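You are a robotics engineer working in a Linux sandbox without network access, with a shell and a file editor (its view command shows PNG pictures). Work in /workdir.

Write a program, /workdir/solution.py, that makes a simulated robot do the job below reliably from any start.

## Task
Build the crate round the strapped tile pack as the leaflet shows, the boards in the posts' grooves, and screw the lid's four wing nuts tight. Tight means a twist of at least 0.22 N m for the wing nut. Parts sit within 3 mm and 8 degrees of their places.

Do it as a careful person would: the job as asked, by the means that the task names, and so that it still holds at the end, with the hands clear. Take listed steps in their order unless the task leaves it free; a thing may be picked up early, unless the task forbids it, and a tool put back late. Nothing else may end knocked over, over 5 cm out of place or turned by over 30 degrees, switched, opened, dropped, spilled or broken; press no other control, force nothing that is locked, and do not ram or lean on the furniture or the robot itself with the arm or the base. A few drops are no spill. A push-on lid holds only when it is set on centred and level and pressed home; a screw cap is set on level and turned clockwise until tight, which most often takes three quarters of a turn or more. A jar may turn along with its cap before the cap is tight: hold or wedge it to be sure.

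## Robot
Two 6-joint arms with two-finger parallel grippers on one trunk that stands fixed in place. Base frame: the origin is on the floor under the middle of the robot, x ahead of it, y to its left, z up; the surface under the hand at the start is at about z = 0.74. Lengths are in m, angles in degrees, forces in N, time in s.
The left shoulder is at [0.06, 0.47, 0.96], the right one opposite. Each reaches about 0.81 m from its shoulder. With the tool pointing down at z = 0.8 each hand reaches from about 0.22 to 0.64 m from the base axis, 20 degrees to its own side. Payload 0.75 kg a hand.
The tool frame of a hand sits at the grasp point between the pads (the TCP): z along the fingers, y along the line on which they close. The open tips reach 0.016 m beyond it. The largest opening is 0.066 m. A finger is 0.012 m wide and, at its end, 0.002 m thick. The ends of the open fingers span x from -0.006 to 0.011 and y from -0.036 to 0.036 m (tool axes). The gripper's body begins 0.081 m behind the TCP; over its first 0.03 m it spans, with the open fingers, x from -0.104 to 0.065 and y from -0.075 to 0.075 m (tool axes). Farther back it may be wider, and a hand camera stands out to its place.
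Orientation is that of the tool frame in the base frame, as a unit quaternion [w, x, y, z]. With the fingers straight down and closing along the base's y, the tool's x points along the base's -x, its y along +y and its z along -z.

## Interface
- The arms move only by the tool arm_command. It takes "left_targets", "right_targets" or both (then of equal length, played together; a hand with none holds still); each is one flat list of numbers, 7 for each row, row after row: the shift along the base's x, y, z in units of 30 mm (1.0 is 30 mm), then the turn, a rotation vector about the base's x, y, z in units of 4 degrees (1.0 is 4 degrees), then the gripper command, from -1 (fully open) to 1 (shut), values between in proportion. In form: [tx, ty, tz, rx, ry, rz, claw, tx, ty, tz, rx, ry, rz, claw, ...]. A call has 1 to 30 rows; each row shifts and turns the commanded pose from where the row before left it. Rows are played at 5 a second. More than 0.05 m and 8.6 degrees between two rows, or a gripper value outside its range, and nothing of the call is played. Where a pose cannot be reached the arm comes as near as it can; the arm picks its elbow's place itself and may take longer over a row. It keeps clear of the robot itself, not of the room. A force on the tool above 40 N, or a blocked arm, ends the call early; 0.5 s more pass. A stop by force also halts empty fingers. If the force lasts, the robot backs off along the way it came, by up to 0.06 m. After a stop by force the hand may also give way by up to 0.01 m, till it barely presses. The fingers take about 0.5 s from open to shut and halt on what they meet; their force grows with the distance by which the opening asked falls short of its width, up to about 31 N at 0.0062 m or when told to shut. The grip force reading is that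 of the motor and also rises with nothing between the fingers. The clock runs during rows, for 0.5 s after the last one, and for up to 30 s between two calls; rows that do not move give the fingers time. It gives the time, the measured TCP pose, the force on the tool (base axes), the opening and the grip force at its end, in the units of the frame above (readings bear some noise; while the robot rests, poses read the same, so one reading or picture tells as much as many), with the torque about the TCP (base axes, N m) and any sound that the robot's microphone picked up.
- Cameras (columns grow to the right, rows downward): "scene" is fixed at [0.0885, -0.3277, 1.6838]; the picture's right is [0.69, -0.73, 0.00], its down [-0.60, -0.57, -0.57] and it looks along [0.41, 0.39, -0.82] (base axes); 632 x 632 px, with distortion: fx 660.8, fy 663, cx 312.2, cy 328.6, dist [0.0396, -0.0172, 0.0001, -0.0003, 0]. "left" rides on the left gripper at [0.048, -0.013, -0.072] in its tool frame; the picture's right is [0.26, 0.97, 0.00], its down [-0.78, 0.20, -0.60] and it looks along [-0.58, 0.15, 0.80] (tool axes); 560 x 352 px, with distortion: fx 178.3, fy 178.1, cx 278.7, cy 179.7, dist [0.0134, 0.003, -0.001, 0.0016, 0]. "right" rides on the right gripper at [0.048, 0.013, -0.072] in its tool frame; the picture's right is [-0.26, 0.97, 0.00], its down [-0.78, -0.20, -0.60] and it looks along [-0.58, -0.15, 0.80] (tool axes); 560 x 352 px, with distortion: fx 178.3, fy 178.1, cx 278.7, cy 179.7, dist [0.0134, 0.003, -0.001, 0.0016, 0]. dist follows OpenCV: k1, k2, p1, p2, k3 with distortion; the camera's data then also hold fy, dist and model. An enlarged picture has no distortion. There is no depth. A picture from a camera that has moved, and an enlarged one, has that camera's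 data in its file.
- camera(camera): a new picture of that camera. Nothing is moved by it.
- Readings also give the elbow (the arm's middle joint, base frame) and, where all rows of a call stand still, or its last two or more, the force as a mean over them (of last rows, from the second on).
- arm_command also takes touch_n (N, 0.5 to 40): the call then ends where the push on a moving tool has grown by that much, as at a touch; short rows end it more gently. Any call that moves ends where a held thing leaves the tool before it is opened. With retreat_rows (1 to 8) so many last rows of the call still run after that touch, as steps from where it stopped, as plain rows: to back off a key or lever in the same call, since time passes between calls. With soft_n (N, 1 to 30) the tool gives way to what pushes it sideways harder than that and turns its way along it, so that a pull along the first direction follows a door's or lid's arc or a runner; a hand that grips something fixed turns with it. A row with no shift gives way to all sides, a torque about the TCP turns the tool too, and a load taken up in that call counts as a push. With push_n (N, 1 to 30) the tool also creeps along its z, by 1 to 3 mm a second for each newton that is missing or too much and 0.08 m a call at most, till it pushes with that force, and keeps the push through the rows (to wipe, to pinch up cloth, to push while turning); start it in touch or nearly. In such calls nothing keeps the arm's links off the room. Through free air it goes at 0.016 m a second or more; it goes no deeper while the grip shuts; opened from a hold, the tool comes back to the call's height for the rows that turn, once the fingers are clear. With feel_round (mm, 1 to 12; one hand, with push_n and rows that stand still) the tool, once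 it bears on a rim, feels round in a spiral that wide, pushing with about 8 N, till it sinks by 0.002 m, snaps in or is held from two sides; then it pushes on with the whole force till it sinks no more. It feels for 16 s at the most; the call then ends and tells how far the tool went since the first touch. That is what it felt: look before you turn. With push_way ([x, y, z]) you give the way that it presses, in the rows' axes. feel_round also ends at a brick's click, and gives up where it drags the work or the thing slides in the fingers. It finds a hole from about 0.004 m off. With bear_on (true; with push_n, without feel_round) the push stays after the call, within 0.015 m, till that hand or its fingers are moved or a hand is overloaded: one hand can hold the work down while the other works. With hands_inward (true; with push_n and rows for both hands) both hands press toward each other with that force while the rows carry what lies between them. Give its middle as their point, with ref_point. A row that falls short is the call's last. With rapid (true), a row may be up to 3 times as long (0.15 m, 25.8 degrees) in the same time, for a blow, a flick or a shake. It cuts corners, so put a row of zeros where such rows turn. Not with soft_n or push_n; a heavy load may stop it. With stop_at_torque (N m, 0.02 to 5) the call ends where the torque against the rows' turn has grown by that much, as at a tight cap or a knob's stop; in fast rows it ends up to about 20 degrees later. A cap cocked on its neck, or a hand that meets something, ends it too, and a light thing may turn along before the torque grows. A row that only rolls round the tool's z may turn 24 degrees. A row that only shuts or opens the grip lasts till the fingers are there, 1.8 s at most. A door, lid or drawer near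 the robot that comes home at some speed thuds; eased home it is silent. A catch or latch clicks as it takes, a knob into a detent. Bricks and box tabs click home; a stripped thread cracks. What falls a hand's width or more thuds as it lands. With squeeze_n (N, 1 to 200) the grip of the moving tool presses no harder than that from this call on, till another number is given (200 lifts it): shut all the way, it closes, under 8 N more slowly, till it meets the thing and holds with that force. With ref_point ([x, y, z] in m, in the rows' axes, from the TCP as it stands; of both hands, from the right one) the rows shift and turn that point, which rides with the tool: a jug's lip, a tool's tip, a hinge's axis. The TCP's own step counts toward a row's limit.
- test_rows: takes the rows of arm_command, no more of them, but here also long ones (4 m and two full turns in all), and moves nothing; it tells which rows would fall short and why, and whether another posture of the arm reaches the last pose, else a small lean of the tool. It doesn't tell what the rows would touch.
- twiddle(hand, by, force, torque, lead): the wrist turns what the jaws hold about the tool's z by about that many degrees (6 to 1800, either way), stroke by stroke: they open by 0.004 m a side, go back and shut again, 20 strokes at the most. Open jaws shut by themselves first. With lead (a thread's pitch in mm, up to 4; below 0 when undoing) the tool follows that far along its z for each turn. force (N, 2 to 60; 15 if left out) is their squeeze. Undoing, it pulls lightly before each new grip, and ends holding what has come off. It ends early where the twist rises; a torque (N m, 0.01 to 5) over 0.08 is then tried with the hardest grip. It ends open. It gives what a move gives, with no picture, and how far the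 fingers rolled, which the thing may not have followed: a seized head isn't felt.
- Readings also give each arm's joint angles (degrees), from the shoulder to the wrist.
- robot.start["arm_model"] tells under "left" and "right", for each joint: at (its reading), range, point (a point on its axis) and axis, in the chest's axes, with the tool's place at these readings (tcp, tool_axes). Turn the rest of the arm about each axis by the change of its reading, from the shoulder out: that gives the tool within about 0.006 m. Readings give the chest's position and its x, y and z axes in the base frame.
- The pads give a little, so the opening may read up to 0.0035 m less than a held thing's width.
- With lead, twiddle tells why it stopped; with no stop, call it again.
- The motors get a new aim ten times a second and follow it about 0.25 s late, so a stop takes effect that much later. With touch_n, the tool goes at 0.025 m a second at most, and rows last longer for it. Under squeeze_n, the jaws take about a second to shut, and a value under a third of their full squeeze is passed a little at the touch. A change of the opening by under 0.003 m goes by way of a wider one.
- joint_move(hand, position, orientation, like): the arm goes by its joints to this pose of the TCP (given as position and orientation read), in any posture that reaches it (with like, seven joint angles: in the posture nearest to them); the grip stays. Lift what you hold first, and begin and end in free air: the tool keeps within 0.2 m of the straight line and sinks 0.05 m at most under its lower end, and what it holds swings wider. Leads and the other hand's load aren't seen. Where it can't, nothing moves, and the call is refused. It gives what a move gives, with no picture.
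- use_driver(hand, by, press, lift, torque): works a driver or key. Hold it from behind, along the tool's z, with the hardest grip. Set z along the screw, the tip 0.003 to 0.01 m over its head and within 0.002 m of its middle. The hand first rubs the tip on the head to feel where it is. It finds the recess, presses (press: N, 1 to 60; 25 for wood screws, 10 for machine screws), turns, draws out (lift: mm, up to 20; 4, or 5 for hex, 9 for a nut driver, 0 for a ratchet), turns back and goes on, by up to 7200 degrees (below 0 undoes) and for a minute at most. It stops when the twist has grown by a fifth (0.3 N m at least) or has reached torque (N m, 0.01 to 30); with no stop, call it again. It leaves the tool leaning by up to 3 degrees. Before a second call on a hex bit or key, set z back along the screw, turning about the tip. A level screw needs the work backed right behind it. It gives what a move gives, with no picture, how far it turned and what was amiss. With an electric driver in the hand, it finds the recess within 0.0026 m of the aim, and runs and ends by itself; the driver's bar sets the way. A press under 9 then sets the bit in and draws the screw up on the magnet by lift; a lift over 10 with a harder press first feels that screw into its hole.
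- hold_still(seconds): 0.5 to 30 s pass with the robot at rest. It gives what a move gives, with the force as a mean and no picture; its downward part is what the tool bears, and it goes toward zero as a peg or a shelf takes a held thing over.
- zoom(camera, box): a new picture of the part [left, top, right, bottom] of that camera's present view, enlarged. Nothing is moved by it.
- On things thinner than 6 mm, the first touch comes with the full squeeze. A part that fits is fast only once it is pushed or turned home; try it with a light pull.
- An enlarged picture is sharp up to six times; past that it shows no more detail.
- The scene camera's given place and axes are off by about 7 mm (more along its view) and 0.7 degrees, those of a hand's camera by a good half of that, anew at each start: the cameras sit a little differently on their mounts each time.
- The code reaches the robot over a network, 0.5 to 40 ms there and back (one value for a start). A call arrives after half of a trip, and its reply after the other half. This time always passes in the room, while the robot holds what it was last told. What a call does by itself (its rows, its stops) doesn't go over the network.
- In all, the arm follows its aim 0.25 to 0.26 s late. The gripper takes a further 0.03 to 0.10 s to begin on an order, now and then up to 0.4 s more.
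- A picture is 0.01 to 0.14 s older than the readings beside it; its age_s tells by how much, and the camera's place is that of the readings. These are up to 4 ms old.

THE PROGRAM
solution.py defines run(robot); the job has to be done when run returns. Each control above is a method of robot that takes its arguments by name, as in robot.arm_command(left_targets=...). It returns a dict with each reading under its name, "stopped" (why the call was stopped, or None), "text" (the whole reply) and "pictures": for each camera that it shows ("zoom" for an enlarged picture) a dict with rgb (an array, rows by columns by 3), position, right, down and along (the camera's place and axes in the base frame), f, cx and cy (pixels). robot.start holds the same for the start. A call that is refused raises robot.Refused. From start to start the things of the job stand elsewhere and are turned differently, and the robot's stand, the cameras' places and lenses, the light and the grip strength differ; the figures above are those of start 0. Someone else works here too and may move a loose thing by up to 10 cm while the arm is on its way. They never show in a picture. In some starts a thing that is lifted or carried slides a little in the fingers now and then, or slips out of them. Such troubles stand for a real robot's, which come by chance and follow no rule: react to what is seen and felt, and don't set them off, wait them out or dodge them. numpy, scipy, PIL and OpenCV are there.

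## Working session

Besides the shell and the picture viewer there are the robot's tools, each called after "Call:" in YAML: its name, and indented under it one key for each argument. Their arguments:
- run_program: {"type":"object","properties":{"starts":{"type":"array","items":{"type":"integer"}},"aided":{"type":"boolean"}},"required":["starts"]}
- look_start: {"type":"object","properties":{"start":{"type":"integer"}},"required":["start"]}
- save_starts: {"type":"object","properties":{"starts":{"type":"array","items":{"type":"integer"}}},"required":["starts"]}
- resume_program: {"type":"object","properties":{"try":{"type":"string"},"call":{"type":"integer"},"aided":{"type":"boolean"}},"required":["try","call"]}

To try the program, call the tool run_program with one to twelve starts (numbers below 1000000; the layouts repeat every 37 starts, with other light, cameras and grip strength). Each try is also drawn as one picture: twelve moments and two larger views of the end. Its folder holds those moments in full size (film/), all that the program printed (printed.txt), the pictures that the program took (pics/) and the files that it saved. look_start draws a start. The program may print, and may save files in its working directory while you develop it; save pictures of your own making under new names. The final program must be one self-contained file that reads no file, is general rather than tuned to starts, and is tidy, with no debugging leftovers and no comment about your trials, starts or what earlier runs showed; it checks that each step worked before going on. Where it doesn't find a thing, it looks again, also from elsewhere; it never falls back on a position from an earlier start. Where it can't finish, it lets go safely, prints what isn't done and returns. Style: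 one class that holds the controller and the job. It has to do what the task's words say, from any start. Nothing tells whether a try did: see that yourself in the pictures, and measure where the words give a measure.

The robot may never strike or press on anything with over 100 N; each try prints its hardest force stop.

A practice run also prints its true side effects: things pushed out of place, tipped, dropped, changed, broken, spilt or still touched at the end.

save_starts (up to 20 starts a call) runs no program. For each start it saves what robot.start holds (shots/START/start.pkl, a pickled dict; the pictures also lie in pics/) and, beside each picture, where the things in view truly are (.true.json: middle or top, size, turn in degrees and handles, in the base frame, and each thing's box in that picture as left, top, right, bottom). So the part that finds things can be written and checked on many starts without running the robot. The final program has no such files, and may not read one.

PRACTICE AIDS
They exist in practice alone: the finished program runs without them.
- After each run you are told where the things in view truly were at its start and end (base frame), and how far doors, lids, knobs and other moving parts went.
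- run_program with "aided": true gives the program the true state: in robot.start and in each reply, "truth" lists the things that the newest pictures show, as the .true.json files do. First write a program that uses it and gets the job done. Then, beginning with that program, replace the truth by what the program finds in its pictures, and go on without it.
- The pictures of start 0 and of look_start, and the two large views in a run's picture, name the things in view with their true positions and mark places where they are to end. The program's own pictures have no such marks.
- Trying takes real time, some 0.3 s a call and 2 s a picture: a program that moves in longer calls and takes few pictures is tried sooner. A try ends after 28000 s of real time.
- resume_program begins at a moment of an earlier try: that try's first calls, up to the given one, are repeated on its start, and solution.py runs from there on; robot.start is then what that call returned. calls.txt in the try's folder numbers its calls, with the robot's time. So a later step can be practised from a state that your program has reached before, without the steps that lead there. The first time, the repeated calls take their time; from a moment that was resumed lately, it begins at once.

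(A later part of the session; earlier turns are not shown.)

```bash
cd /workdir; cat src/f_look.py; cat src/b_shapes.py
```

```text
    # ------------------------------------------------------------ cameras and calibration

    def camera(self, arm):
        return self.tool(arm) @ arm.mount

    def screens(self):
        """The grippers, which hide parts of every picture."""
        return [Record(shape=gripper_shape(round(arm.gap / MM)), T=self.tool(arm)) for arm in self.arms]

    def snap(self, arm, points, margin=0.01, most=4.0, doubt=None):
        """A picture that covers the points, enlarged up to so many times, from an arm's camera or else the scene camera."""
        name = arm.hand if arm else "scene"
        lens = self.lenses[name]
        camera = self.camera(arm) if arm else picture_pose(lens)
        size, local = np.array(lens["rgb"].shape[1::-1]), apply(inverse(camera), points)
        depth = np.maximum(local[:, 2:], 0.02)
        low = np.clip(((local[:, :2] - margin) / depth).min(0) * lens["f"] + [lens["cx"], lens["cy"]], 0, size)
        high = np.clip(((local[:, :2] + margin) / depth).max(0) * lens["f"] + [lens["cx"], lens["cy"]], 0, size)
        half = size * np.clip(((high - low) / size).max(), 1 / most, 1) / 2
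        middle = np.clip((low + high) / 2, half, size - half)
        box = [int(v) for v in np.round(np.r_[middle - half, middle + half])]
        return make_view(self.robot.zoom(camera=name, box=box)["pictures"]["zoom"], camera, self.screens(), doubt)

    @staticmethod
    def viewpoint(arm, eye, target, roll=0.0, off_axis=12 * DEG, aside=0.0):
        """Tool pose that has the camera at the eye and the target in the part of its picture above the fingers."""
        way = unit(np.asarray(target, float) - eye)
        outward = np.asarray(eye)[:2] - arm.stand[:2, 3]
        level = turn_z(np.arctan2(outward[1], outward[0]) + np.pi / 2)[:, 0]
        side = unit(level - way * (level @ way))
        R = np.array([np.cross(side, way), side, way]).T @ turn_z(roll) @ rotation([aside, 0, 0]) @ turn_y(off_axis)
        return pose(eye - R @ arm.mount[:3, 3], R)

    def look_down(self, arm, place, radius, height=0.38, swing=0.0):
        """A picture of a round patch of the table, from as nearly above it as the arm reaches, or from one side."""
        target = np.r_[place[:2], TABLE + 0.03]
        outward = unit((target - arm.stand[:3, 3]) * [1, 1, 0])
        for back in np.arange(0, 0.6, 0.02):
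            eye = target + UP * height - back * outward + swing * np.cross(UP, outward)
            goal = self.viewpoint(arm, eye, target, off_axis=9 * DEG)
            q = self.reach(arm, goal)
            if q is not None and q[2] > BENT and abs(goal[1, 3]) < 0.56:
                self.travel(arm, goal)
                return self.snap(arm, target + radius * np.array([turn_z(k * np.pi / 4)[0] for k in range(8)]), 0)
        return None

    def scan_for_base(self):
        """Finds the base roughly, with the scene camera or else with those of the hands."""
        area, kind = np.array([[0.2, -0.35], [0.8, 0.35]]), KINDS["base"]
        views = (self.look_down(arm, (x, y), 0.24, 0.42) for x in (0.48, 0.36, 0.6) for y in (0.04, -0.08, 0.16) for arm in self.arms)
        for view in filter(None, itertools.chain([self.snap(None, box_corners((0.17, -0.3, TABLE), (0.75, 0.3, 0.8)))], views)):
            for fit in find_parts(view, kind, 1, area, slack=5):
                if fit.score > kind.least:
                    self.base.T = levelled(fit.T)
                    return
        raise RuntimeError("the crate's base is not to be seen")

    def sight_base(self, arm, margin):
        """Finds the base in a picture of the hand's camera and keeps the sighting for the calibration."""
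        view = self.snap(arm, apply(self.base.T, BASE.corners), margin, 6)
        radius = int(view.focal * 1.5 * margin / np.linalg.norm((view.camera - self.base.T)[:3, 3])) + 5
        fits = [fit_shape([view], BASE, T, spread_of(20, 20, 6, 6), (9, 5, 2.5, 1.2, 0.6))
                for T in slid_poses(view, BASE, self.base.T, radius)]
        best = max(fits, key=lambda fit: fit.score, default=None)
        self.trace("sight", view, best)
        if best is None or best.score < 0.48 or best.count < 300:
            return False
        doubt = np.linalg.inv(best.information) * 4 + np.diag(spread_of(0.2, 0.2, 0.04, 0.04)) ** 2
        self.sightings.append(Record(arm=arm, read=arm.read, M=inverse(view.camera) @ best.T,
                                     weight=np.linalg.cholesky(np.linalg.inv(doubt)).T))
        return True

    def calibrate(self):
        """Fits each arm's joint offsets, camera mount and stand, and the base's place, to the sightings of the base.

        Returns how far each sighting is from agreeing, in its own standard deviations.
        """
        middle = pose(BASE.centre)
        own_spread = np.r_[np.full(6, 2.5 * DEG), spread_of(3, 6, 0.35, 0.35), spread_of(3, 2, 0.35, 0.01)]
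        spread = np.r_[own_spread, own_spread, 0.05, 0.05, 0.2]

        def settings(x, arm):
            own = x[:18] if arm is self.arms[0] else x[18:36]
            return own[:6], arm.stated_mount @ small_pose(own[6:12]), pose(SHOULDER[arm.hand]) @ small_pose(own[12:])

        def base_at(x):
            return self.base.T @ pose([*x[36:38], 0], turn_z(x[38]))

        def misfit(x):
            errors, T = [], base_at(x) @ middle
            for sighting in self.sightings:
                offsets, mount, stand = settings(x, sighting.arm)
                seen = tool_at(stand, sighting.read + offsets) @ mount @ sighting.M @ middle
                errors.append(sighting.weight @ pose_change(inverse(seen) @ T))
            return np.array(errors)

        x = np.zeros(len(spread))
        for round_ in range(6):
            errors = misfit(x)
            trust = 1 / np.sqrt(1 + (errors ** 2).sum(1, keepdims=True) / 30) if round_ > 1 else 1
            J = np.array([((misfit(x + step) - errors) * trust).ravel() for step in np.eye(len(x)) * 1e-6]).T / 1e-6
            x -= np.linalg.solve(J.T @ J + np.diag(spread ** -2), J.T @ (errors * trust).ravel() + x / spread ** 2)
        errors = np.linalg.norm(misfit(x), axis=1)
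        for arm in self.arms:
            arm.offsets, arm.mount, arm.stand = settings(x, arm)
        self.base.T = base_at(x)
        return errors

    def learn_arms(self):
        """Looks at the base from many postures of each arm, to learn where its camera and fingers truly are."""
        postures = [(0, 0.36, 1.17, 0), (-22, 0.3, 1.22, 35), (-20, 0.45, 1.1, 75), (0, 0.24, 1.08, 30), (22, 0.32, 1.2, -20),
                    (18, 0.44, 1.09, -70), (0, 0.41, 1.21, -45), (0, 0.46, 1.08, 5), (-28, 0.38, 1.08, -15), (26, 0.38, 1.07, 40)]
        self.sightings = []
        for arm in self.arms:
            found = 0
            for swing, radius, height, roll in postures:
                way = self.base.T[:2, 3] - arm.stand[:2, 3]
                eye = np.r_[arm.stand[:2, 3] + radius * turn_z(arm.side * swing * DEG)[:2, :2] @ unit(way), height]
                goal = self.viewpoint(arm, eye, self.base.T[:3, 3] + 0.05 * UP, arm.side * roll * DEG, 18 * DEG)
                if self.reach(arm, goal) is not None:
                    self.travel(arm, goal)
                    if self.sight_base(arm, 0.05 if found < 2 else 0.02):
                        found += 1
                        errors = self.calibrate()
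            self.park(arm)
            self.trace("calibrated", arm, found, errors)
            if found < 5 or np.sort(errors)[-2] > 8:
                raise RuntimeError("the %s arm's sightings of the base do not agree" % arm.hand)

    # ------------------------------------------------------------ finding the parts

    def missing(self, name):
        return KINDS[name].number - sum(standing(part.kind) == standing(name) for part in self.loose + self.seated)

    def all_found(self):
        return not any(map(self.missing, HOLDS))

    def take_stock(self, arm, place, radius=0.15, height=0.38, swing=0.0, level=None):
        """Looks at a patch of the table, and adds the missing parts that an enlarged picture bears out.

        They are looked for on the table and in the racks, or else on that level above the table. One that was lost may
        also lie on its side.
        """
        view = None if self.all_found() else self.look_down(arm, place, radius, height, swing)
        names = [name for name in HOLDS if view and (name == standing(name) or (self.lost and not level))]
        for name in filter(self.missing, names):
            kind = KINDS[name] if level is None else Record(**{**vars(KINDS[name]), "foot": level})
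            known = [thing for thing in self.things() if thing.shape is not RACK and (kind.foot < 0.1 or thing.T[2, 3] > TABLE + 0.136)]
            guesses = find_parts(view, kind, self.missing(name) + 1, WORK_AREA, known)
            for guess in itertools.takewhile(lambda _: self.missing(name), guesses):
                close, others = self.snap(arm, apply(guess.T, kind.shape.corners), 0.01, 6), self.things() + without(guesses, guess)
                fit = closest_fit(close, KINDS[name], [guess.T], others, (2, 1, 0.5))
                self.trace("stock", name, guess, close, fit, others)
                if fit.score > kind.least and fit.weakest > 0.18 and fit.count > 0.2 * len(kind.shape.points):
                    self.loose.append(Record(kind=name, shape=fit.shape, T=levelled(fit.T @ pose(fit.shape.high * UP), kind.foot)))
                    if kind.foot and level is None:
                        self.fixtures.append(Record(shape=RACK, T=levelled(fit.T)))

    def survey(self):
        """Looks the table over, again from other sides while parts are missing."""
        if len(self.fixtures) == 1:
            view = self.snap(None, box_corners((0.55, -0.35, TABLE), (1.0, 0.45, 1.0)))
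            leaflets = find_parts(view, KINDS["leaflet"], 1, np.array([[0.45, -0.4], [1.0, 0.45]]), slack=3)
            self.fixtures += [Record(shape=fit.shape, T=levelled(fit.T)) for fit in leaflets]
        for variety, arm in itertools.product((0, 1, 1), self.arms):
            for x, y in SURVEY_PLACES:
                dx, dy, drop, swing = variety * self.chance.uniform(-1, 1, 4) * (0.04, 0.05, 0.06, 0.14)
                self.take_stock(arm, (x + dx, y * arm.side + dy), 0.15, 0.38 - abs(drop), swing)
            self.park(arm)
        if not self.all_found():
            raise RuntimeError("not all parts are to be seen: " + ", ".join(filter(self.missing, HOLDS)))

    def find_front(self):
        """Finds the table's front edge: the first long straight edge between the parts and the robot."""
        view = self.look_down(self.arms[0], (0.3, 0.0), 0.17)
        self.front = min(apply(thing.T, thing.shape.corners)[:, 0].min() for thing in [self.base, *self.loose])
        strip = from_above(view, view.lab, TABLE, np.array([0.15, -0.1]), 2 * MM, (int((self.front - 0.15) / (2 * MM)), 100))
        edges = np.flatnonzero(np.median(np.linalg.norm(gradients(strip)[0], axis=2), axis=0) > 1.5)
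        if len(edges):
            self.front = 0.15 + 2 * MM * edges[-1]
        self.trace("front", self.front)

    def find_crate(self):
        """Finds the crate, as far as it is built, after it has been pushed or moved."""
        kind = make_kind(self.crate_shape(self.seated), 1, 180, 2.5, 0.33, heading=yaw_of(self.base.T))
        place = self.base.T[:2, 3]
        for swing, arm in itertools.product((0, 0.08, -0.08), self.arms[::1 if place[1] > 0 else -1]):
            self.park(arm.other)
            view = None if arm.held else self.look_down(arm, place, 0.22, 0.45, swing)
            for fit in find_parts(view, kind, 1, place + [[-0.13], [0.13]], slack=2) if view else ():
                self.trace("refit", view, self.base, fit, ())
                if fit.score > kind.least:
                    self.base.T, self.lost = levelled(fit.T), None
                    return
        raise RuntimeError("the crate is not to be seen")

    def search(self):
        """Looks for what was lost round the place where it was last seen, on each level that it may stand on, then all over."""
        place, levels = self.lost.T[:2, 3], [None]
        if "board" in self.lost.kind:
            levels.insert(int(self.lost.T[2, 3] > TABLE + 4 * MM), 0.0)
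        if self.lost.kind == "lid":
            levels.append(RACK.high[2])
        elif np.linalg.norm(place - self.base.T[:2, 3]) < 0.13 and self.seated:
            levels.append((LID_SPOTS if self.lost.kind == "nut" else PACK_SPOTS)[0][2, 3])
        for swing, level in itertools.product((0, 0.08, -0.08), levels):
            self.take_stock(self.arms[int(place[1] < 0)], place, 0.18, 0.38, swing, level)
        if not self.all_found():
            self.survey()
        self.lost = None

    def trace(self, *what):
        pass


# ---------------------------------------------------------------- shapes of the parts (given in mm)

def rectangle(x0, x1, y0, y1):
    return [(x0, y0), (x1, y0), (x1, y1), (x0, y1)]


def prism(corners, z0, z1):
    """Edges of an upright prism."""
    sides = list(zip(corners, corners[1:] + corners[:1]))
    return [(*a, z, *b, z) for a, b in sides for z in (z0, z1)] + [(*a, z0, *a, z1) for a in corners]


def circle(x, y, z, radius, count=16):
    """A level circle as short tangents."""
    angles = np.arange(count) * 2 * np.pi / count
    return [(x + radius * c + 0.1 * s, y + radius * s - 0.1 * c, z, x + radius * c - 0.1 * s, y + radius * s + 0.1 * c, z)
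            for c, s in zip(np.cos(angles), np.sin(angles))]


def solid(x0, x1, y0, y1, z0, z1):
    return min(x0, x1), min(y0, y1), min(z0, z1), max(x0, x1), max(y0, y1), max(z0, z1)


def box_corners(low, high):
    return np.array(list(itertools.product(*zip(low, high))))


def measured(points, tangents, solids, rods):
    low, high = solids[:, :3].min(0), solids[:, 3:].max(0)
    return Record(points=points, tangents=tangents, solids=solids, rods=rods, low=low, high=high,
                  centre=(low + high) / 2, radius=np.linalg.norm(high - low) / 2, corners=box_corners(low, high))


def make_shape(edges, solids, spacing, rods=()):
    """Points along the edges with their directions, the solid boxes, and upright cylinders (x, y, z0, z1, r)."""
    edges = np.array(edges, float) * MM
    span = edges[:, 3:] - edges[:, :3]
    length = np.linalg.norm(span, axis=1)
    counts = np.maximum(1, np.round(length / (spacing * MM))).astype(int)
    index = np.repeat(np.arange(len(edges)), counts)
    share = np.concatenate([(np.arange(n) + 0.5) / n for n in counts])
    return measured(edges[index, :3] + span[index] * share[:, None], (span / length[:, None])[index],
                    np.array(solids, float) * MM, np.array(rods, float).reshape(-1, 5) * MM)


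def joined(things):
    """One shape from things that stand square to each other; the first one gives the rods."""
    boxes = [apply(thing.T, thing.shape.solids.reshape(-1, 2, 3)) for thing in things]
    return measured(np.vstack([apply(thing.T, thing.shape.points) for thing in things]),
                    np.vstack([thing.shape.tangents @ thing.T[:3, :3].T for thing in things]),
                    np.vstack([np.c_[box.min(1), box.max(1)] for box in boxes]), things[0].shape.rods)


def base_shape():
    edges = (prism(rectangle(-100, 100, -80, 80), 16.5, 27.9) + prism(rectangle(-58.5, 58.5, -21, 21), 28, 43.8)
             + prism(rectangle(-50.7, 50.7, -13.1, 13.1), 28, 43.8))
    solids, rods = [solid(-100, 100, -80, 80, 16.5, 27.9)], []
    for a in (-1, 1):
        edges += prism(rectangle(a * 59.6, a * 92.3, -79.8, 79.8), 0, 16.5)
        solids += [solid(a * 59.6, a * 92.3, -79.8, 79.8, 0, 16.5), solid(-58.5, 58.5, a * 13.1, a * 21, 27, 43.8),
                   solid(a * 50.7, a * 58.5, -21, 21, 27, 43.8)]
        for b in (-1, 1):
            x, y = 75 * a, 55 * b
            bracket = [(-8, 15.7), (15.7, 15.7), (15.7, -8), (18.4, -8), (18.4, 18.4), (-8, 18.4)]
            edges += prism([(x + a * u, y + b * v) for u, v in bracket], 28, 35.5) + circle(x, y, 151, 3, 8)
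            solids += [solid(x - 2.6, x + 2.6, y - 2.6, y + 2.6, 28, 150.9),
                       solid(x - 8 * a, x + 18.4 * a, y + 15.7 * b, y + 18.4 * b, 27, 35.5),
                       solid(x + 15.7 * a, x + 18.4 * a, y - 8 * b, y + 18.4 * b, 27, 35.5)]
            rods.append((x, y, 28, 149, 3.7))
    return make_shape(edges, solids, 3, rods)


def rod_end_shape(x, y):
    """The end of one of the base's rods, which stands out above the lid."""
    return make_shape(circle(x, y, 151, 3, 24), [solid(x - 2.6, x + 2.6, y - 2.6, y + 2.6, 140, 150.9)], 1, [(x, y, 140, 149.5, 3.7)])


def post_shape():
    """The grooves are in the +x and +y faces."""
    corners = [(-15, -15), (15, -15), (15, -4.6), (8, -4.6), (8, 4.6), (15, 4.6),
               (15, 15), (4.6, 15), (4.6, 8), (-4.6, 8), (-4.6, 15), (-15, 15)]
    edges = prism(corners, 0, 104) + circle(0, 0, 104, 4.5) + circle(0, 0, 0, 4.5)
    return make_shape(edges, [solid(-15, 8, -15, 8, 0, 104), solid(-15, 15, -15, -4.6, 0, 104),
                              solid(-15, -4.6, -15, 15, 0, 104), solid(4.6, 15, 4.6, 15, 0, 104)], 2.5)


def notches_shape():
    """The edges on a post's top that tell its four sides apart."""
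    ends = [(15, -4.6, 8, -4.6), (8, -4.6, 8, 4.6), (8, 4.6, 15, 4.6), (-15, -4.6, -15, 4.6)]
    edges = [edge for x0, y0, x1, y1 in ends for edge in ((x0, y0, 104, x1, y1, 104), (y0, x0, 104, y1, x1, 104))]
    return make_shape(edges, [solid(-15, 15, -15, 15, 102, 104)], 1)


def block_shape(length, width, height, chamfer=1.2):
    low, high = np.array([-length / 2, -width / 2, 0]), np.array([length / 2, width / 2, height])
    edges, solids = [], []
    for inset in chamfer * (1 - np.eye(3)):
        corners = box_corners(low + inset, high - inset)
        edges += [(*a, *b) for a, b in itertools.combinations(corners, 2) if (a != b).sum() == 1 and inset[a != b] > 0]
        solids.append((*corners[0], *corners[-1]))
    return make_shape(edges, solids, 2.5)


def rack_shape():
    """The stretch of a rack that holds one board."""
    solids = [solid(-30, 30, -20, 20, 0, 8), solid(-30, 30, -10.6, -4.6, 0, 22), solid(-30, 30, 4.6, 10.6, 0, 22)]
    return make_shape(prism(rectangle(-30, 30, -20, 20), 0, 8), solids, 4)


def pack_shape():
    edges = prism(rectangle(-49.3, 49.3, -11.7, 11.7), 0, 99.7)
    for x in (-30, -22, 22, 30):
        edges += [(x, -12, 100, x, 12, 100), (x, -12, 0, x, -12, 100), (x, 12, 0, x, 12, 100)]
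    return make_shape(edges, [solid(-49.3, 49.3, -11.7, 11.7, 0, 99.7)], 3)


def lid_shape():
    edges = prism(rectangle(-94.8, 94.8, -74.8, 74.8), 0.2, 7.9) + prism(rectangle(-34.5, 34.5, -10.8, 10.8), 8, 31.7)
    for x, y in itertools.product((-75, 75), (-55, 55)):
        edges += circle(x, y, 8, 4.9)
    return make_shape(edges, [solid(-94.8, 94.8, -74.8, 74.8, 0.2, 7.9), solid(-34.5, 34.5, -10.8, 10.8, 7, 31.7)], 3)


def nut_shape():
    """The wings stand out along x."""
    edges, solids = circle(0, 0, 8.5, 4.25, 20) + circle(0, 0, 8.5, 8.9, 28), [solid(-6.3, 6.3, -6.3, 6.3, 0, 8.4)]
    wing = [(6.3, 8.5), (12.5, 19.7), (17, 19.7), (19, 16), (19, 10)]
    for a in (-1, 1):
        edges += [(a * x0, y, z0, a * x1, y, z1) for (x0, z0), (x1, z1) in zip(wing, wing[1:]) for y in (-2.1, 2.1)]
        edges += [(a * 19, -2.1, 16, a * 19, 2.1, 16)]
        solids += [solid(a * 6.4, a * 12.5, -2.1, 2.1, 3, 9.5), solid(a * 12.5, a * 17, -2.1, 2.1, 7, 19.7),
                   solid(a * 10, a * 19, -2.1, 2.1, 9, 15), solid(-3, 3, 0, a * 8.3, 0, 8.4)]
    return make_shape(edges, solids, 1.2)


def leaflet_shape():
    def on_face(y, up):
        return up * 0.52, y, up * 0.854

    edges = [(*on_face(-y, up), *on_face(y, up)) for y, up in ((211, 1), (203, 96), (203, 184), (203, 271), (211, 301))]
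    edges += [(*on_face(y, 0), *on_face(y, 301)) for y in (-211, 211)]
    return make_shape(edges, [solid(up * 0.52 + 2, 313 - up * 0.52, -210, 210, 0, up * 0.854) for up in range(10, 299, 16)], 8)


def plate_shape():
    """The robot's own plate and the feet of the arms on it, with the room that the robot keeps round them, in the base frame."""
    feet = [(60, y, 836, 960, 105) for y in (-470, 470)]
    return make_shape([(180, -600, 835, 180, 600, 835)], [solid(0, 181, -600, 600, 760, 836)], 100, feet)


@functools.lru_cache(maxsize=None)
def gripper_shape(opening):
    """The gripper in the tool's axes, with the fingers that many mm apart."""
    profile = [(16, -3, 8, 2), (8, -6, 9, 6), (0, -9, 10, 10), (-10, -14, 12.5, 15), (-20, -19, 15, 20),
               (-30, -24, 18, 25), (-42, -31, 27, 28), (-56, -31, 27, 28), (-73, -25, 19, 28)]
    levels = np.r_[np.arange(16, -32, -4), -37, -44, -56, -73]
    x0, x1, thick = (np.interp(-levels, [-row[0] for row in profile], [row[k] for row in profile]) for k in (1, 2, 3))
    solids = [solid(x0[k], x1[k], side * opening / 2, side * (opening / 2 + thick[k]), levels[k], levels[k - 1])
              for k in range(1, len(levels)) for side in (-1, 1)]
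    edges = [edge for box in solids for edge in prism(rectangle(box[0], box[3], box[1], box[4]), box[2], box[5])[1:8:2]]
    body = [solid(-26, 18, -75, 75, -100, -73), solid(15, 66, -25, 25, -95, -73), solid(-43, 20, -32, 32, -230, -100),
            solid(-116, -40, -28, 28, -140, -97)]
    for x0, y0, z0, x1, y1, z1 in body:
        edges += prism(rectangle(x0, x1, y0, y1), z0, z1) + [(x, y0, z1, x, y1, z1) for x in np.arange(x0 + 11, x1, 11)]
    return make_shape(edges, solids + body, 7)
```

```bash
cd /workdir; diff -r src_053 src | grep -v '^[<>]' | head -50; diff src_053/h_job.py src/h_job.py; cat dev/whole.py; cat dev/devc.py
```

```text
diff -r src_053/b_shapes.py src/b_shapes.py
96,97c96,97
---
diff -r src_053/c_vision.py src/c_vision.py
235,236c235,236
---
237a238,240
343c346,349
---
diff -r src_053/d_room.py src/d_room.py
122a123,128
124c130
---
130a137,139
131a141,144
142a156,160
diff -r src_053/f_look.py src/f_look.py
134c134
---
142c142,143
---
145c146,147
---
154c156
---
diff -r src_053/g_handle.py src/g_handle.py
76c76
---
138c138,139
---
198c199
---
238a240,302
417,418c481,482
---
diff -r src_053/h_job.py src/h_job.py
253c253,256
---
263a267,268
277,280d281
300d300
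302c302
---
253c253,256
<         """Empties the hands and looks for what is lost. Fingers that carry no part open before anything moves."""
---
>         """Empties the hands, looks for what is lost and stands up what has fallen over.
> 
>         Fingers that carry no part open before anything moves.
>         """
263a267,268
>         for part in [part for part in self.loose if part.kind != standing(part.kind)]:
>             self.put_away(self.take_upright(part))
277,280d281
<     def stand_clear(self):
<         for arm in self.arms:
<             self.park(arm)
< 
300d300
<         self.lost = None
302c302
<             self.persist(self.stand_clear)
---
>             self.stand_clear()
import sys; sys.path.insert(0,'/workdir/dev')
from devc import *
def run(robot):
    c=begin(robot); t=time.process_time()
    try: c.build()
    finally:
        dump(c); c.say('seated',len(c.seated),'cpu %.0f'%(time.process_time()-t),loud=True)
from exp import *
import os,sys
class Counting:
    def __init__(s,robot,n=0): s._r=robot; s.n=n; s.start=robot.start; s.Refused=robot.Refused; s.time=robot.start['time']; s.last=robot.start
    def __getattr__(s,k):
        f=getattr(s._r,k)
        def g(*a,**kw):
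            s.n+=1; r=f(*a,**kw); s.time=r.get('time',s.time); s.last=r if 'left_contact_force' in r else s.last; s.truth=r.get('truth') or getattr(s,'truth',None); return r
        return g
def dump(c):
    os.makedirs('ck',exist_ok=True)
    pickle.dump({k:v for k,v in vars(c).items() if k not in('robot','log')},open('ck/%d.pkl'%c.robot.n,'wb'))
def load(cls,robot,path):
    c=cls.__new__(cls); vars(c).update(pickle.load(open(path,'rb'))); c.robot=Counting(robot,int(os.path.basename(path)[:-4]))
    c.base.shape=BASE
    for p in c.seated: p.place=p.place and min((s for _,ss in STEPS for s in ss if s.kind==p.kind),key=lambda s:np.linalg.norm((s.poses[0]-p.seat)[:3,3]))
    for p in c.loose+c.seated: p.shape=KINDS[p.kind].shape
    return c
def f1(x): return np.array2string(np.asarray(x,float),precision=1,suppress_small=True,separator=' ').replace('\n','')
def pc(A,B):
    x=pose_change(inverse(A)@B); return f1(x[:3]/MM)+f1(x[3:]/DEG)
class Dev(CrateBuilder):
    pics=True; keep=False
    def say(c,*a,loud=False):
        open('log.txt','a').write(' '.join(map(str,['%d %.0fs'%(c.robot.n,c.robot.time),*a]))+'\n')
        if loud: print('%d %.0fs'%(c.robot.n,c.robot.time),*a,flush=True)
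    def shot(c,tag,ims,n=2):
        if c.pics:
            os.makedirs('dbg',exist_ok=True); save('dbg/%04d_%s.jpg'%(c.robot.n,tag),ims,n)
    def trace(c,tag,*a):
        if tag=='calibrated': c.say(a[0].hand,a[1],'err max %.1f'%a[2].max())
        elif tag=='survey': pickle.dump([slim(v) for v in a[0] if v],open('survey%d.pkl'%c.robot.n,'wb'))
        elif tag=='over': c.say('  over',f1(a[0]/MM),f1(a[1]/DEG))
        elif tag=='refit':
            v,part,fit,others=a; c.say('refit',part.kind,pc(part.T,fit.T),'%.2f/%.2f/%d'%(fit.score,fit.weakest,fit.count)); c.shot(tag,[draw(v,fit.shape,fit.T,others=others)],1)
        elif tag=='grip':
            v,arm,fit=a; c.say('grip',arm.hand,pc(c.load(arm).T,fit.T),'%.2f/%.2f/%d'%(fit.score,fit.weakest,fit.count)); c.shot(tag,[draw(v,fit.shape,fit.T)],1)
        elif tag=='measure':
            fits,things,others,views,arm=a
            if c.keep or fits[1].shape.high[2]<0.035: os.makedirs('ms',exist_ok=True); pickle.dump(dict(things=things,others=others,views=[slim(v) for v in views],tool=c.tool(arm),hold=arm.hold),open('ms/%d.pkl'%c.robot.n,'wb'))
            c.say('measure',' | '.join(pc(t.T,f.T)+' %.2f/%d'%(f.score,f.count) for f,t in zip(fits,things)),'cam',pc(c.camera(c.arms[0]) if apart(c.camera(c.arms[0]),fits[0].views[-1].camera)[0]<0.05 else c.camera(c.arms[1]),fits[0].views[-1].camera))
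            ims=[]
            if c.pics:
                for v in fits[0].views:
                    im=v.rgb.copy()
                    for k,f in enumerate(fits): draw(v,f.shape,f.T,im,[(0,255,255),(0,255,0),(255,0,255),(255,0,255)][min(k,3)],others=[*others,*fits[:k],*fits[k+1:]])
                    ims.append(im)
            c.shot(tag,ims)
        elif tag=='seated': c.say('seated',pc(a[1],a[0].T),'%.2f'%a[0].score)
        elif tag in('align','grasp','shut','down'): c.say(tag,f1(np.asarray(a[0])/MM))
        elif tag=='pull': c.say('pull',' '.join('%.0f'%(100*t) for t in a[0][1:]))
        elif tag=='sight': pass
        elif tag=='meet':
            v,T,fit=a; c.say('meet',pc(T,fit.T),'%.2f/%.2f/%d'%(fit.score,fit.weakest,fit.count)); c.shot(tag,[draw(v,fit.shape,fit.T)],1)
        elif tag=='ease': c.say('  ease %.1f'%(a[0]/MM))
        elif tag=='stock':
            name,guess,close,fit,others=a; c.say('stock',name,f1([*fit.T[:2,3]/MM,yaw_of(fit.T)/DEG]),'wide %.2f/%.2f close %.2f/%.2f n %.2f'%(guess.score,guess.weakest,fit.score,fit.weakest,fit.count/len(fit.shape.points)))
            os.makedirs('st',exist_ok=True); pickle.dump(dict(name=name,guess=Record(T=guess.T,score=guess.score),close=slim(close),T=fit.T,score=fit.score,weakest=fit.weakest,n=fit.count/len(fit.shape.points),others=others),open('st/%d.pkl'%c.robot.n,'wb'))
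        elif tag=='plan':
            p=a[0]; dump(c); c.say('PLAN',p.part.kind,p.put.arm.hand,'tilt',p.put.hold.tilt,f1(p.put.S[:3,3]/MM),'from',f1(p.part.T[:2,3]/MM),'short %.0f cost %.1f'%(p.put.short/MM,p.cost))
        elif tag=='relay':
            p=a[0]; dump(c); c.say('RELAY',p.part.kind,p.take.arm.hand,'tilt',p.take.hold.tilt,f1(p.part.T[:2,3]/MM),f1(p.T[:2,3]/MM),'cost %.1f'%p.cost)
        elif tag=='station':
            w,pins=a; dump(c); c.say('STATION',*[f1([*T[:2,3]/MM,yaw_of(T)/DEG]) for T in (w.path[0],w.path[-1])],'cost %.1f'%w.cost,[p.kind for p in w.hits],[(p.hold.corner,'%.1f'%p.cost) for p in pins or []],'front %.3f'%c.front)
        elif tag=='stroke':
            arm,put,st=a; c.say('stroke',f1((c.tool(arm)[:3,3]-apply(c.base.T,put.S[:3,3]))/MM),'q5 %.0f twist %.2f gap %.1f'%(arm.read[5]/DEG,arm.twist,arm.gap/MM),'Fo',c.robot.last[arm.other.hand+'_contact_force'],(st or '')[:60])
        elif tag=='trouble':
            import traceback; c.say('TROUBLE',a[0],[f.name for f in traceback.extract_tb(a[0].__traceback__)][1:],loud=True)
        else: c.say(tag,*a)
def begin(robot,cls=Dev):
    if robot.start['time']>0: return load(cls,robot,open('/workdir/dev/resume.txt').read().strip())
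    return cls(Counting(robot))
```

```bash
cd /workdir; sed -n 95,227p src/d_room.py; sed -n 243,256p src/g_handle.py
```

```text
    """Middles of balls, 4 cm in radius, that cover an arm from the elbow on."""
    T, elbow, wrist, _ = arm_chain(stand, q)
    return np.vstack([apply(T, HAND_BALLS), np.linspace(wrist, elbow, 6)])


def swept_balls(arm, goals):
    return np.vstack([arm_balls(arm.stand, joints_for(arm.stand, goal)) for goal in goals])


def room_between(balls, others):
    return np.linalg.norm(balls[:, None] - others, axis=2).min() - 0.08


def make_holds(places, headings, width, opening, heavy=False):
    """Ways to hold a part: the tool's pose in the part's axes, leaning about the line on which the fingers close."""
    return [Record(G=pointing(np.array(place) * MM, heading * DEG, tilt * DEG) @ pose(-PAD), width=width * MM,
                   opening=opening * MM, tilt=tilt, heavy=heavy, square=None,
                   cost=abs(tilt) / 30 + (tilt / 45) ** 2 + (abs(place[0]) + place[2] - places[0][2]) / 25 + 0.3 * (tilt < 0))
            for place in places for heading in headings for tilt in range(-60, 61, 10)]


def aslant(hold, angle):
    """A hold that leans sideways by some degrees, for a part that is too far for the square one."""
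    G = raised(hold.G @ pose(PAD, rotation([angle * DEG, 0, 0])) @ pose(-PAD), min(abs(angle) * 0.3, 4) * MM)
    return Record(G=G, width=hold.width, opening=hold.opening + abs(angle) * 0.35 * MM, tilt=hold.tilt, heavy=hold.heavy,
                  square=hold, cost=hold.cost + abs(angle) / 4)


def end_holds(x, z, width, opening, tilts):
    """Holds near either end of a part, with the hand leaning outward by one of the tilts."""
    return [hold for hold in make_holds([(x, 0, z), (-x, 0, z)], (0, 180), width, opening)
            if abs(hold.tilt) in tilts and hold.G[0, 2] * hold.G[0, 3] < 1e-9]


HOLDS = {
    "pack": make_holds([(0, 0, 68), (0, 0, 82)], (0, 180), 23.5, 42, heavy=True),
    "post": make_holds([(0, 0, 72), (0, 0, 87)], (0, 90, 180, 270), 30, 46),
    "long board": make_holds([(x, 0, 41) for x in (-40, -20, 0, 20, 40)], (0, 180), 8, 24),
    "short board": make_holds([(x, 0, 41) for x in (-24, -12, 0, 12, 24)], (0, 180), 8, 24),
    "lid": make_holds([(0, 0, 22)], (0, 180), 21.6, 40),
    "nut": (make_holds([(0, -1, 13)], [90], 38, 52) + make_holds([(0, 1, 13)], [270], 38, 52)
            + make_holds([(-15.5, 0, 16.5), (15.5, 0, 16.5)], (0, 180), 4.2, 26)),
    "lying post": end_holds(20, 16, 30, 48, (30, 40, 50)),
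    "lying long board": end_holds(40, 12, 52, 66, (0, 10, 20, 30)),
    "lying short board": end_holds(28, 12, 52, 66, (0, 10, 20, 30)),
}
TAKING_OVER = {"long board": end_holds(32, 38, 8, 40, [20]), "short board": end_holds(26, 38, 8, 40, [20])}
POST_UPRIGHT = [pose([-52 * MM * way, 0, 15 * MM], turn_y(way * np.pi / 2)) for way in (-1, 1)]
BOARD_UPRIGHT = [pose([0, -26 * MM * way, 4 * MM], rotation([-way * np.pi / 2, 0, 0])) for way in (-1, 1)]
MEETING_PLACE = (0.48, 0.0, 0.98)
CORNERS = [(-75, -55), (75, -55), (75, 55), (-75, 55)]
LID_SPOTS = [pose(np.array([x, y, 140]) * MM, turn_z(yaw * DEG)) for x, y in ((0, 45), (0, -45), (66, 0), (-66, 0)) for yaw in range(0, 360, 30)]
PACK_SPOTS = [pose(UP * 128 * MM, turn_z(yaw * DEG)) for yaw in (0, 180)]
ROD_HOLDS = [Record(G=pointing(np.array([*corner, 130]) * MM, heading * DEG, tilt * DEG) @ pose(-PAD), width=7.4 * MM,
                    opening=28 * MM, heavy=False, square=None, cost=tilt / 60, corner=(corner[0] * MM, corner[1] * MM))
             for corner in CORNERS for heading in range(0, 360, 20) for tilt in range(0, 61, 15)]


FEET = {name: np.array(points) * MM for name, points in {
    "pack": [(-49, 0, 0), (49, 0, 0)], "post": [(0, 0, 0)], "long board": [(-64, 0, 0), (64, 0, 0)],
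    "short board": [(-44, 0, 0), (44, 0, 0)], "lid": [(-75, -55, 0), (75, -55, 0), (75, 55, 0), (-75, 55, 0)], "nut": [(0, 0, 0)]}.items()}


def standing(name):
    """The kind that a part is of when it has not fallen over."""
    return name.replace("lying ", "")


def easiest_first(ways):
    return sorted((way for way in ways if way.cost < np.inf), key=lambda way: way.cost)


def stretch_cost(elbow):
    """How awkward an arm is whose elbow is bent no more than that."""
    return np.maximum(0.0, 55 - elbow / DEG) / 15 + (np.maximum(0.0, 44 - elbow / DEG) / 4) ** 2


def least_costs(ways, poses):
    """For each pose of a part and each way of holding it, a cost that it cannot be cheaper than."""
    costs = []
    for way in ways:
        wrist = (way.hold.square or way.hold).G @ [0, 0, -HAND_LENGTH, 1]
        spans = np.linalg.norm((poses @ wrist)[:, :3] + 0.045 * UP - way.arm.stand[:3, 3], axis=1)
        elbows = ARM_BEND + np.arccos(np.clip((spans ** 2 - UPPER_ARM ** 2 - FOREARM ** 2) / (2 * UPPER_ARM * FOREARM), -1, 1))
        costs.append(way.cost + (way.hold.square or way.hold).cost + np.where(elbows > JOINT_LOW[2], stretch_cost(elbows), np.inf))
    return np.array(costs).T


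def clearing(part, hold):
    """How far above a hold the tool has its fingertips well clear of the part's top."""
    return apply(part.T, part.shape.corners)[:, 2].max() - apply(part.T @ hold.G, PAD)[2] + 0.017


def gripping(arm, hold):
    return arm.gap > 1.2 * MM and abs(arm.gap - hold.width + MM) < 3.5 * MM


def burdened(arm):
    return arm.held is not None and arm.hold.heavy


def standing_hold(arm):
    """The tool's pose in the axes of its part, raised where the fingertips would reach below the part's foot."""
    G = inverse(arm.grip)
    return raised(G, max(0, 3 * MM - apply(G, gripper_shape(round(arm.gap / MM)).points)[:, 2].min()))


def centred(grip, hold):
    """A part's pose in the tool's axes, once the closing fingers have squared it up between them."""
    normal = grip[:3, :3] @ hold.G[:3, 1]
    squared = pose(PAD) @ pose(R=rotation(np.cross(normal, [0, 1, 0]))) @ pose(-PAD) @ grip
    return pose([0, -apply(squared, hold.G[:3, 3])[1], 0]) @ squared


def make_seat(kind, place, yaws, mouth, play, hover=18, fall=0, bite=2.5):
    """A part's place in the crate, in mm.

    mouth is the height at which the part begins to be guided, bite how far below that it surely is, play how far off it
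    may come to the mouth, and fall how far it may slide down by itself.
    """
    return Record(kind=kind, poses=[pose(np.array(place) * MM, turn_z(yaw * DEG)) for yaw in yaws],
                  mouth=mouth * MM, play=play * MM, hover=hover * MM, fall=fall * MM, bite=bite * MM)


STEPS = [
    ("the tile pack", [make_seat("pack", (0, 0, 28), (0, 180), 44, 1.3)]),
    ("the posts", [make_seat("post", (*corner, 28), [90 * k], 151, 0.9) for k, corner in enumerate(CORNERS)]),
    *((name, [make_seat("short board", (x, 0, z), (90, 270), 132, 1.0, 30, 55) for x in (-75, 75)]
       + [make_seat("long board", (0, y, z), (0, 180), 132, 1.0, 30, 55) for y in (-55, 55)])
      for name, z in (("the lower boards", 28), ("the upper boards", 80))),
    ("the lid", [make_seat("lid", (0, 0, 132), (0, 180), 151, 1.0)]),
    ("the wing nuts", [make_seat("nut", (*corner, 140), range(0, 360, 15), 151, 0.8, bite=1.3) for corner in CORNERS]),
]
        """A pose of the lying board that a hand holds, the board's upright axes, and a hold for the other hand."""
        own, plans = inverse(giver.grip), []
        holds = [hold for hold in TAKING_OVER[standing(giver.held.kind)] if hold.G[0, 3] * own[0, 3] < 0]
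        for upright, hold, lean, yaw in itertools.product(BOARD_UPRIGHT, holds, (30, 45, 60), range(0, 360, 20)):
            T = pose(MEETING_PLACE, turn_z(yaw * DEG) @ rotation([lean * DEG, 0, 0])) @ inverse(upright)
            tools = ((giver, T @ own), (giver.other, T @ upright @ hold.G))
            joints = [self.reach(arm, G @ pose([0, 0, -back])) for arm, G in tools for back in (0, 0.09)]
            if all(q is not None for q in joints):
                room = room_between(arm_balls(giver.stand, joints[0]), arm_balls(giver.other.stand, joints[3]))
                cost = sum(stretch_cost(q[2]) + (q[3] / (70 * DEG)) ** 2 + (q[5] / np.pi) ** 2 for q in joints)
                plans.append(Record(T=T, upright=upright, hold=hold, cost=cost if room > 0.012 else np.inf))
        if not easiest_first(plans):
            raise RuntimeError("the hands cannot meet at the %s" % giver.held.kind)
        return easiest_first(plans)[0]
```

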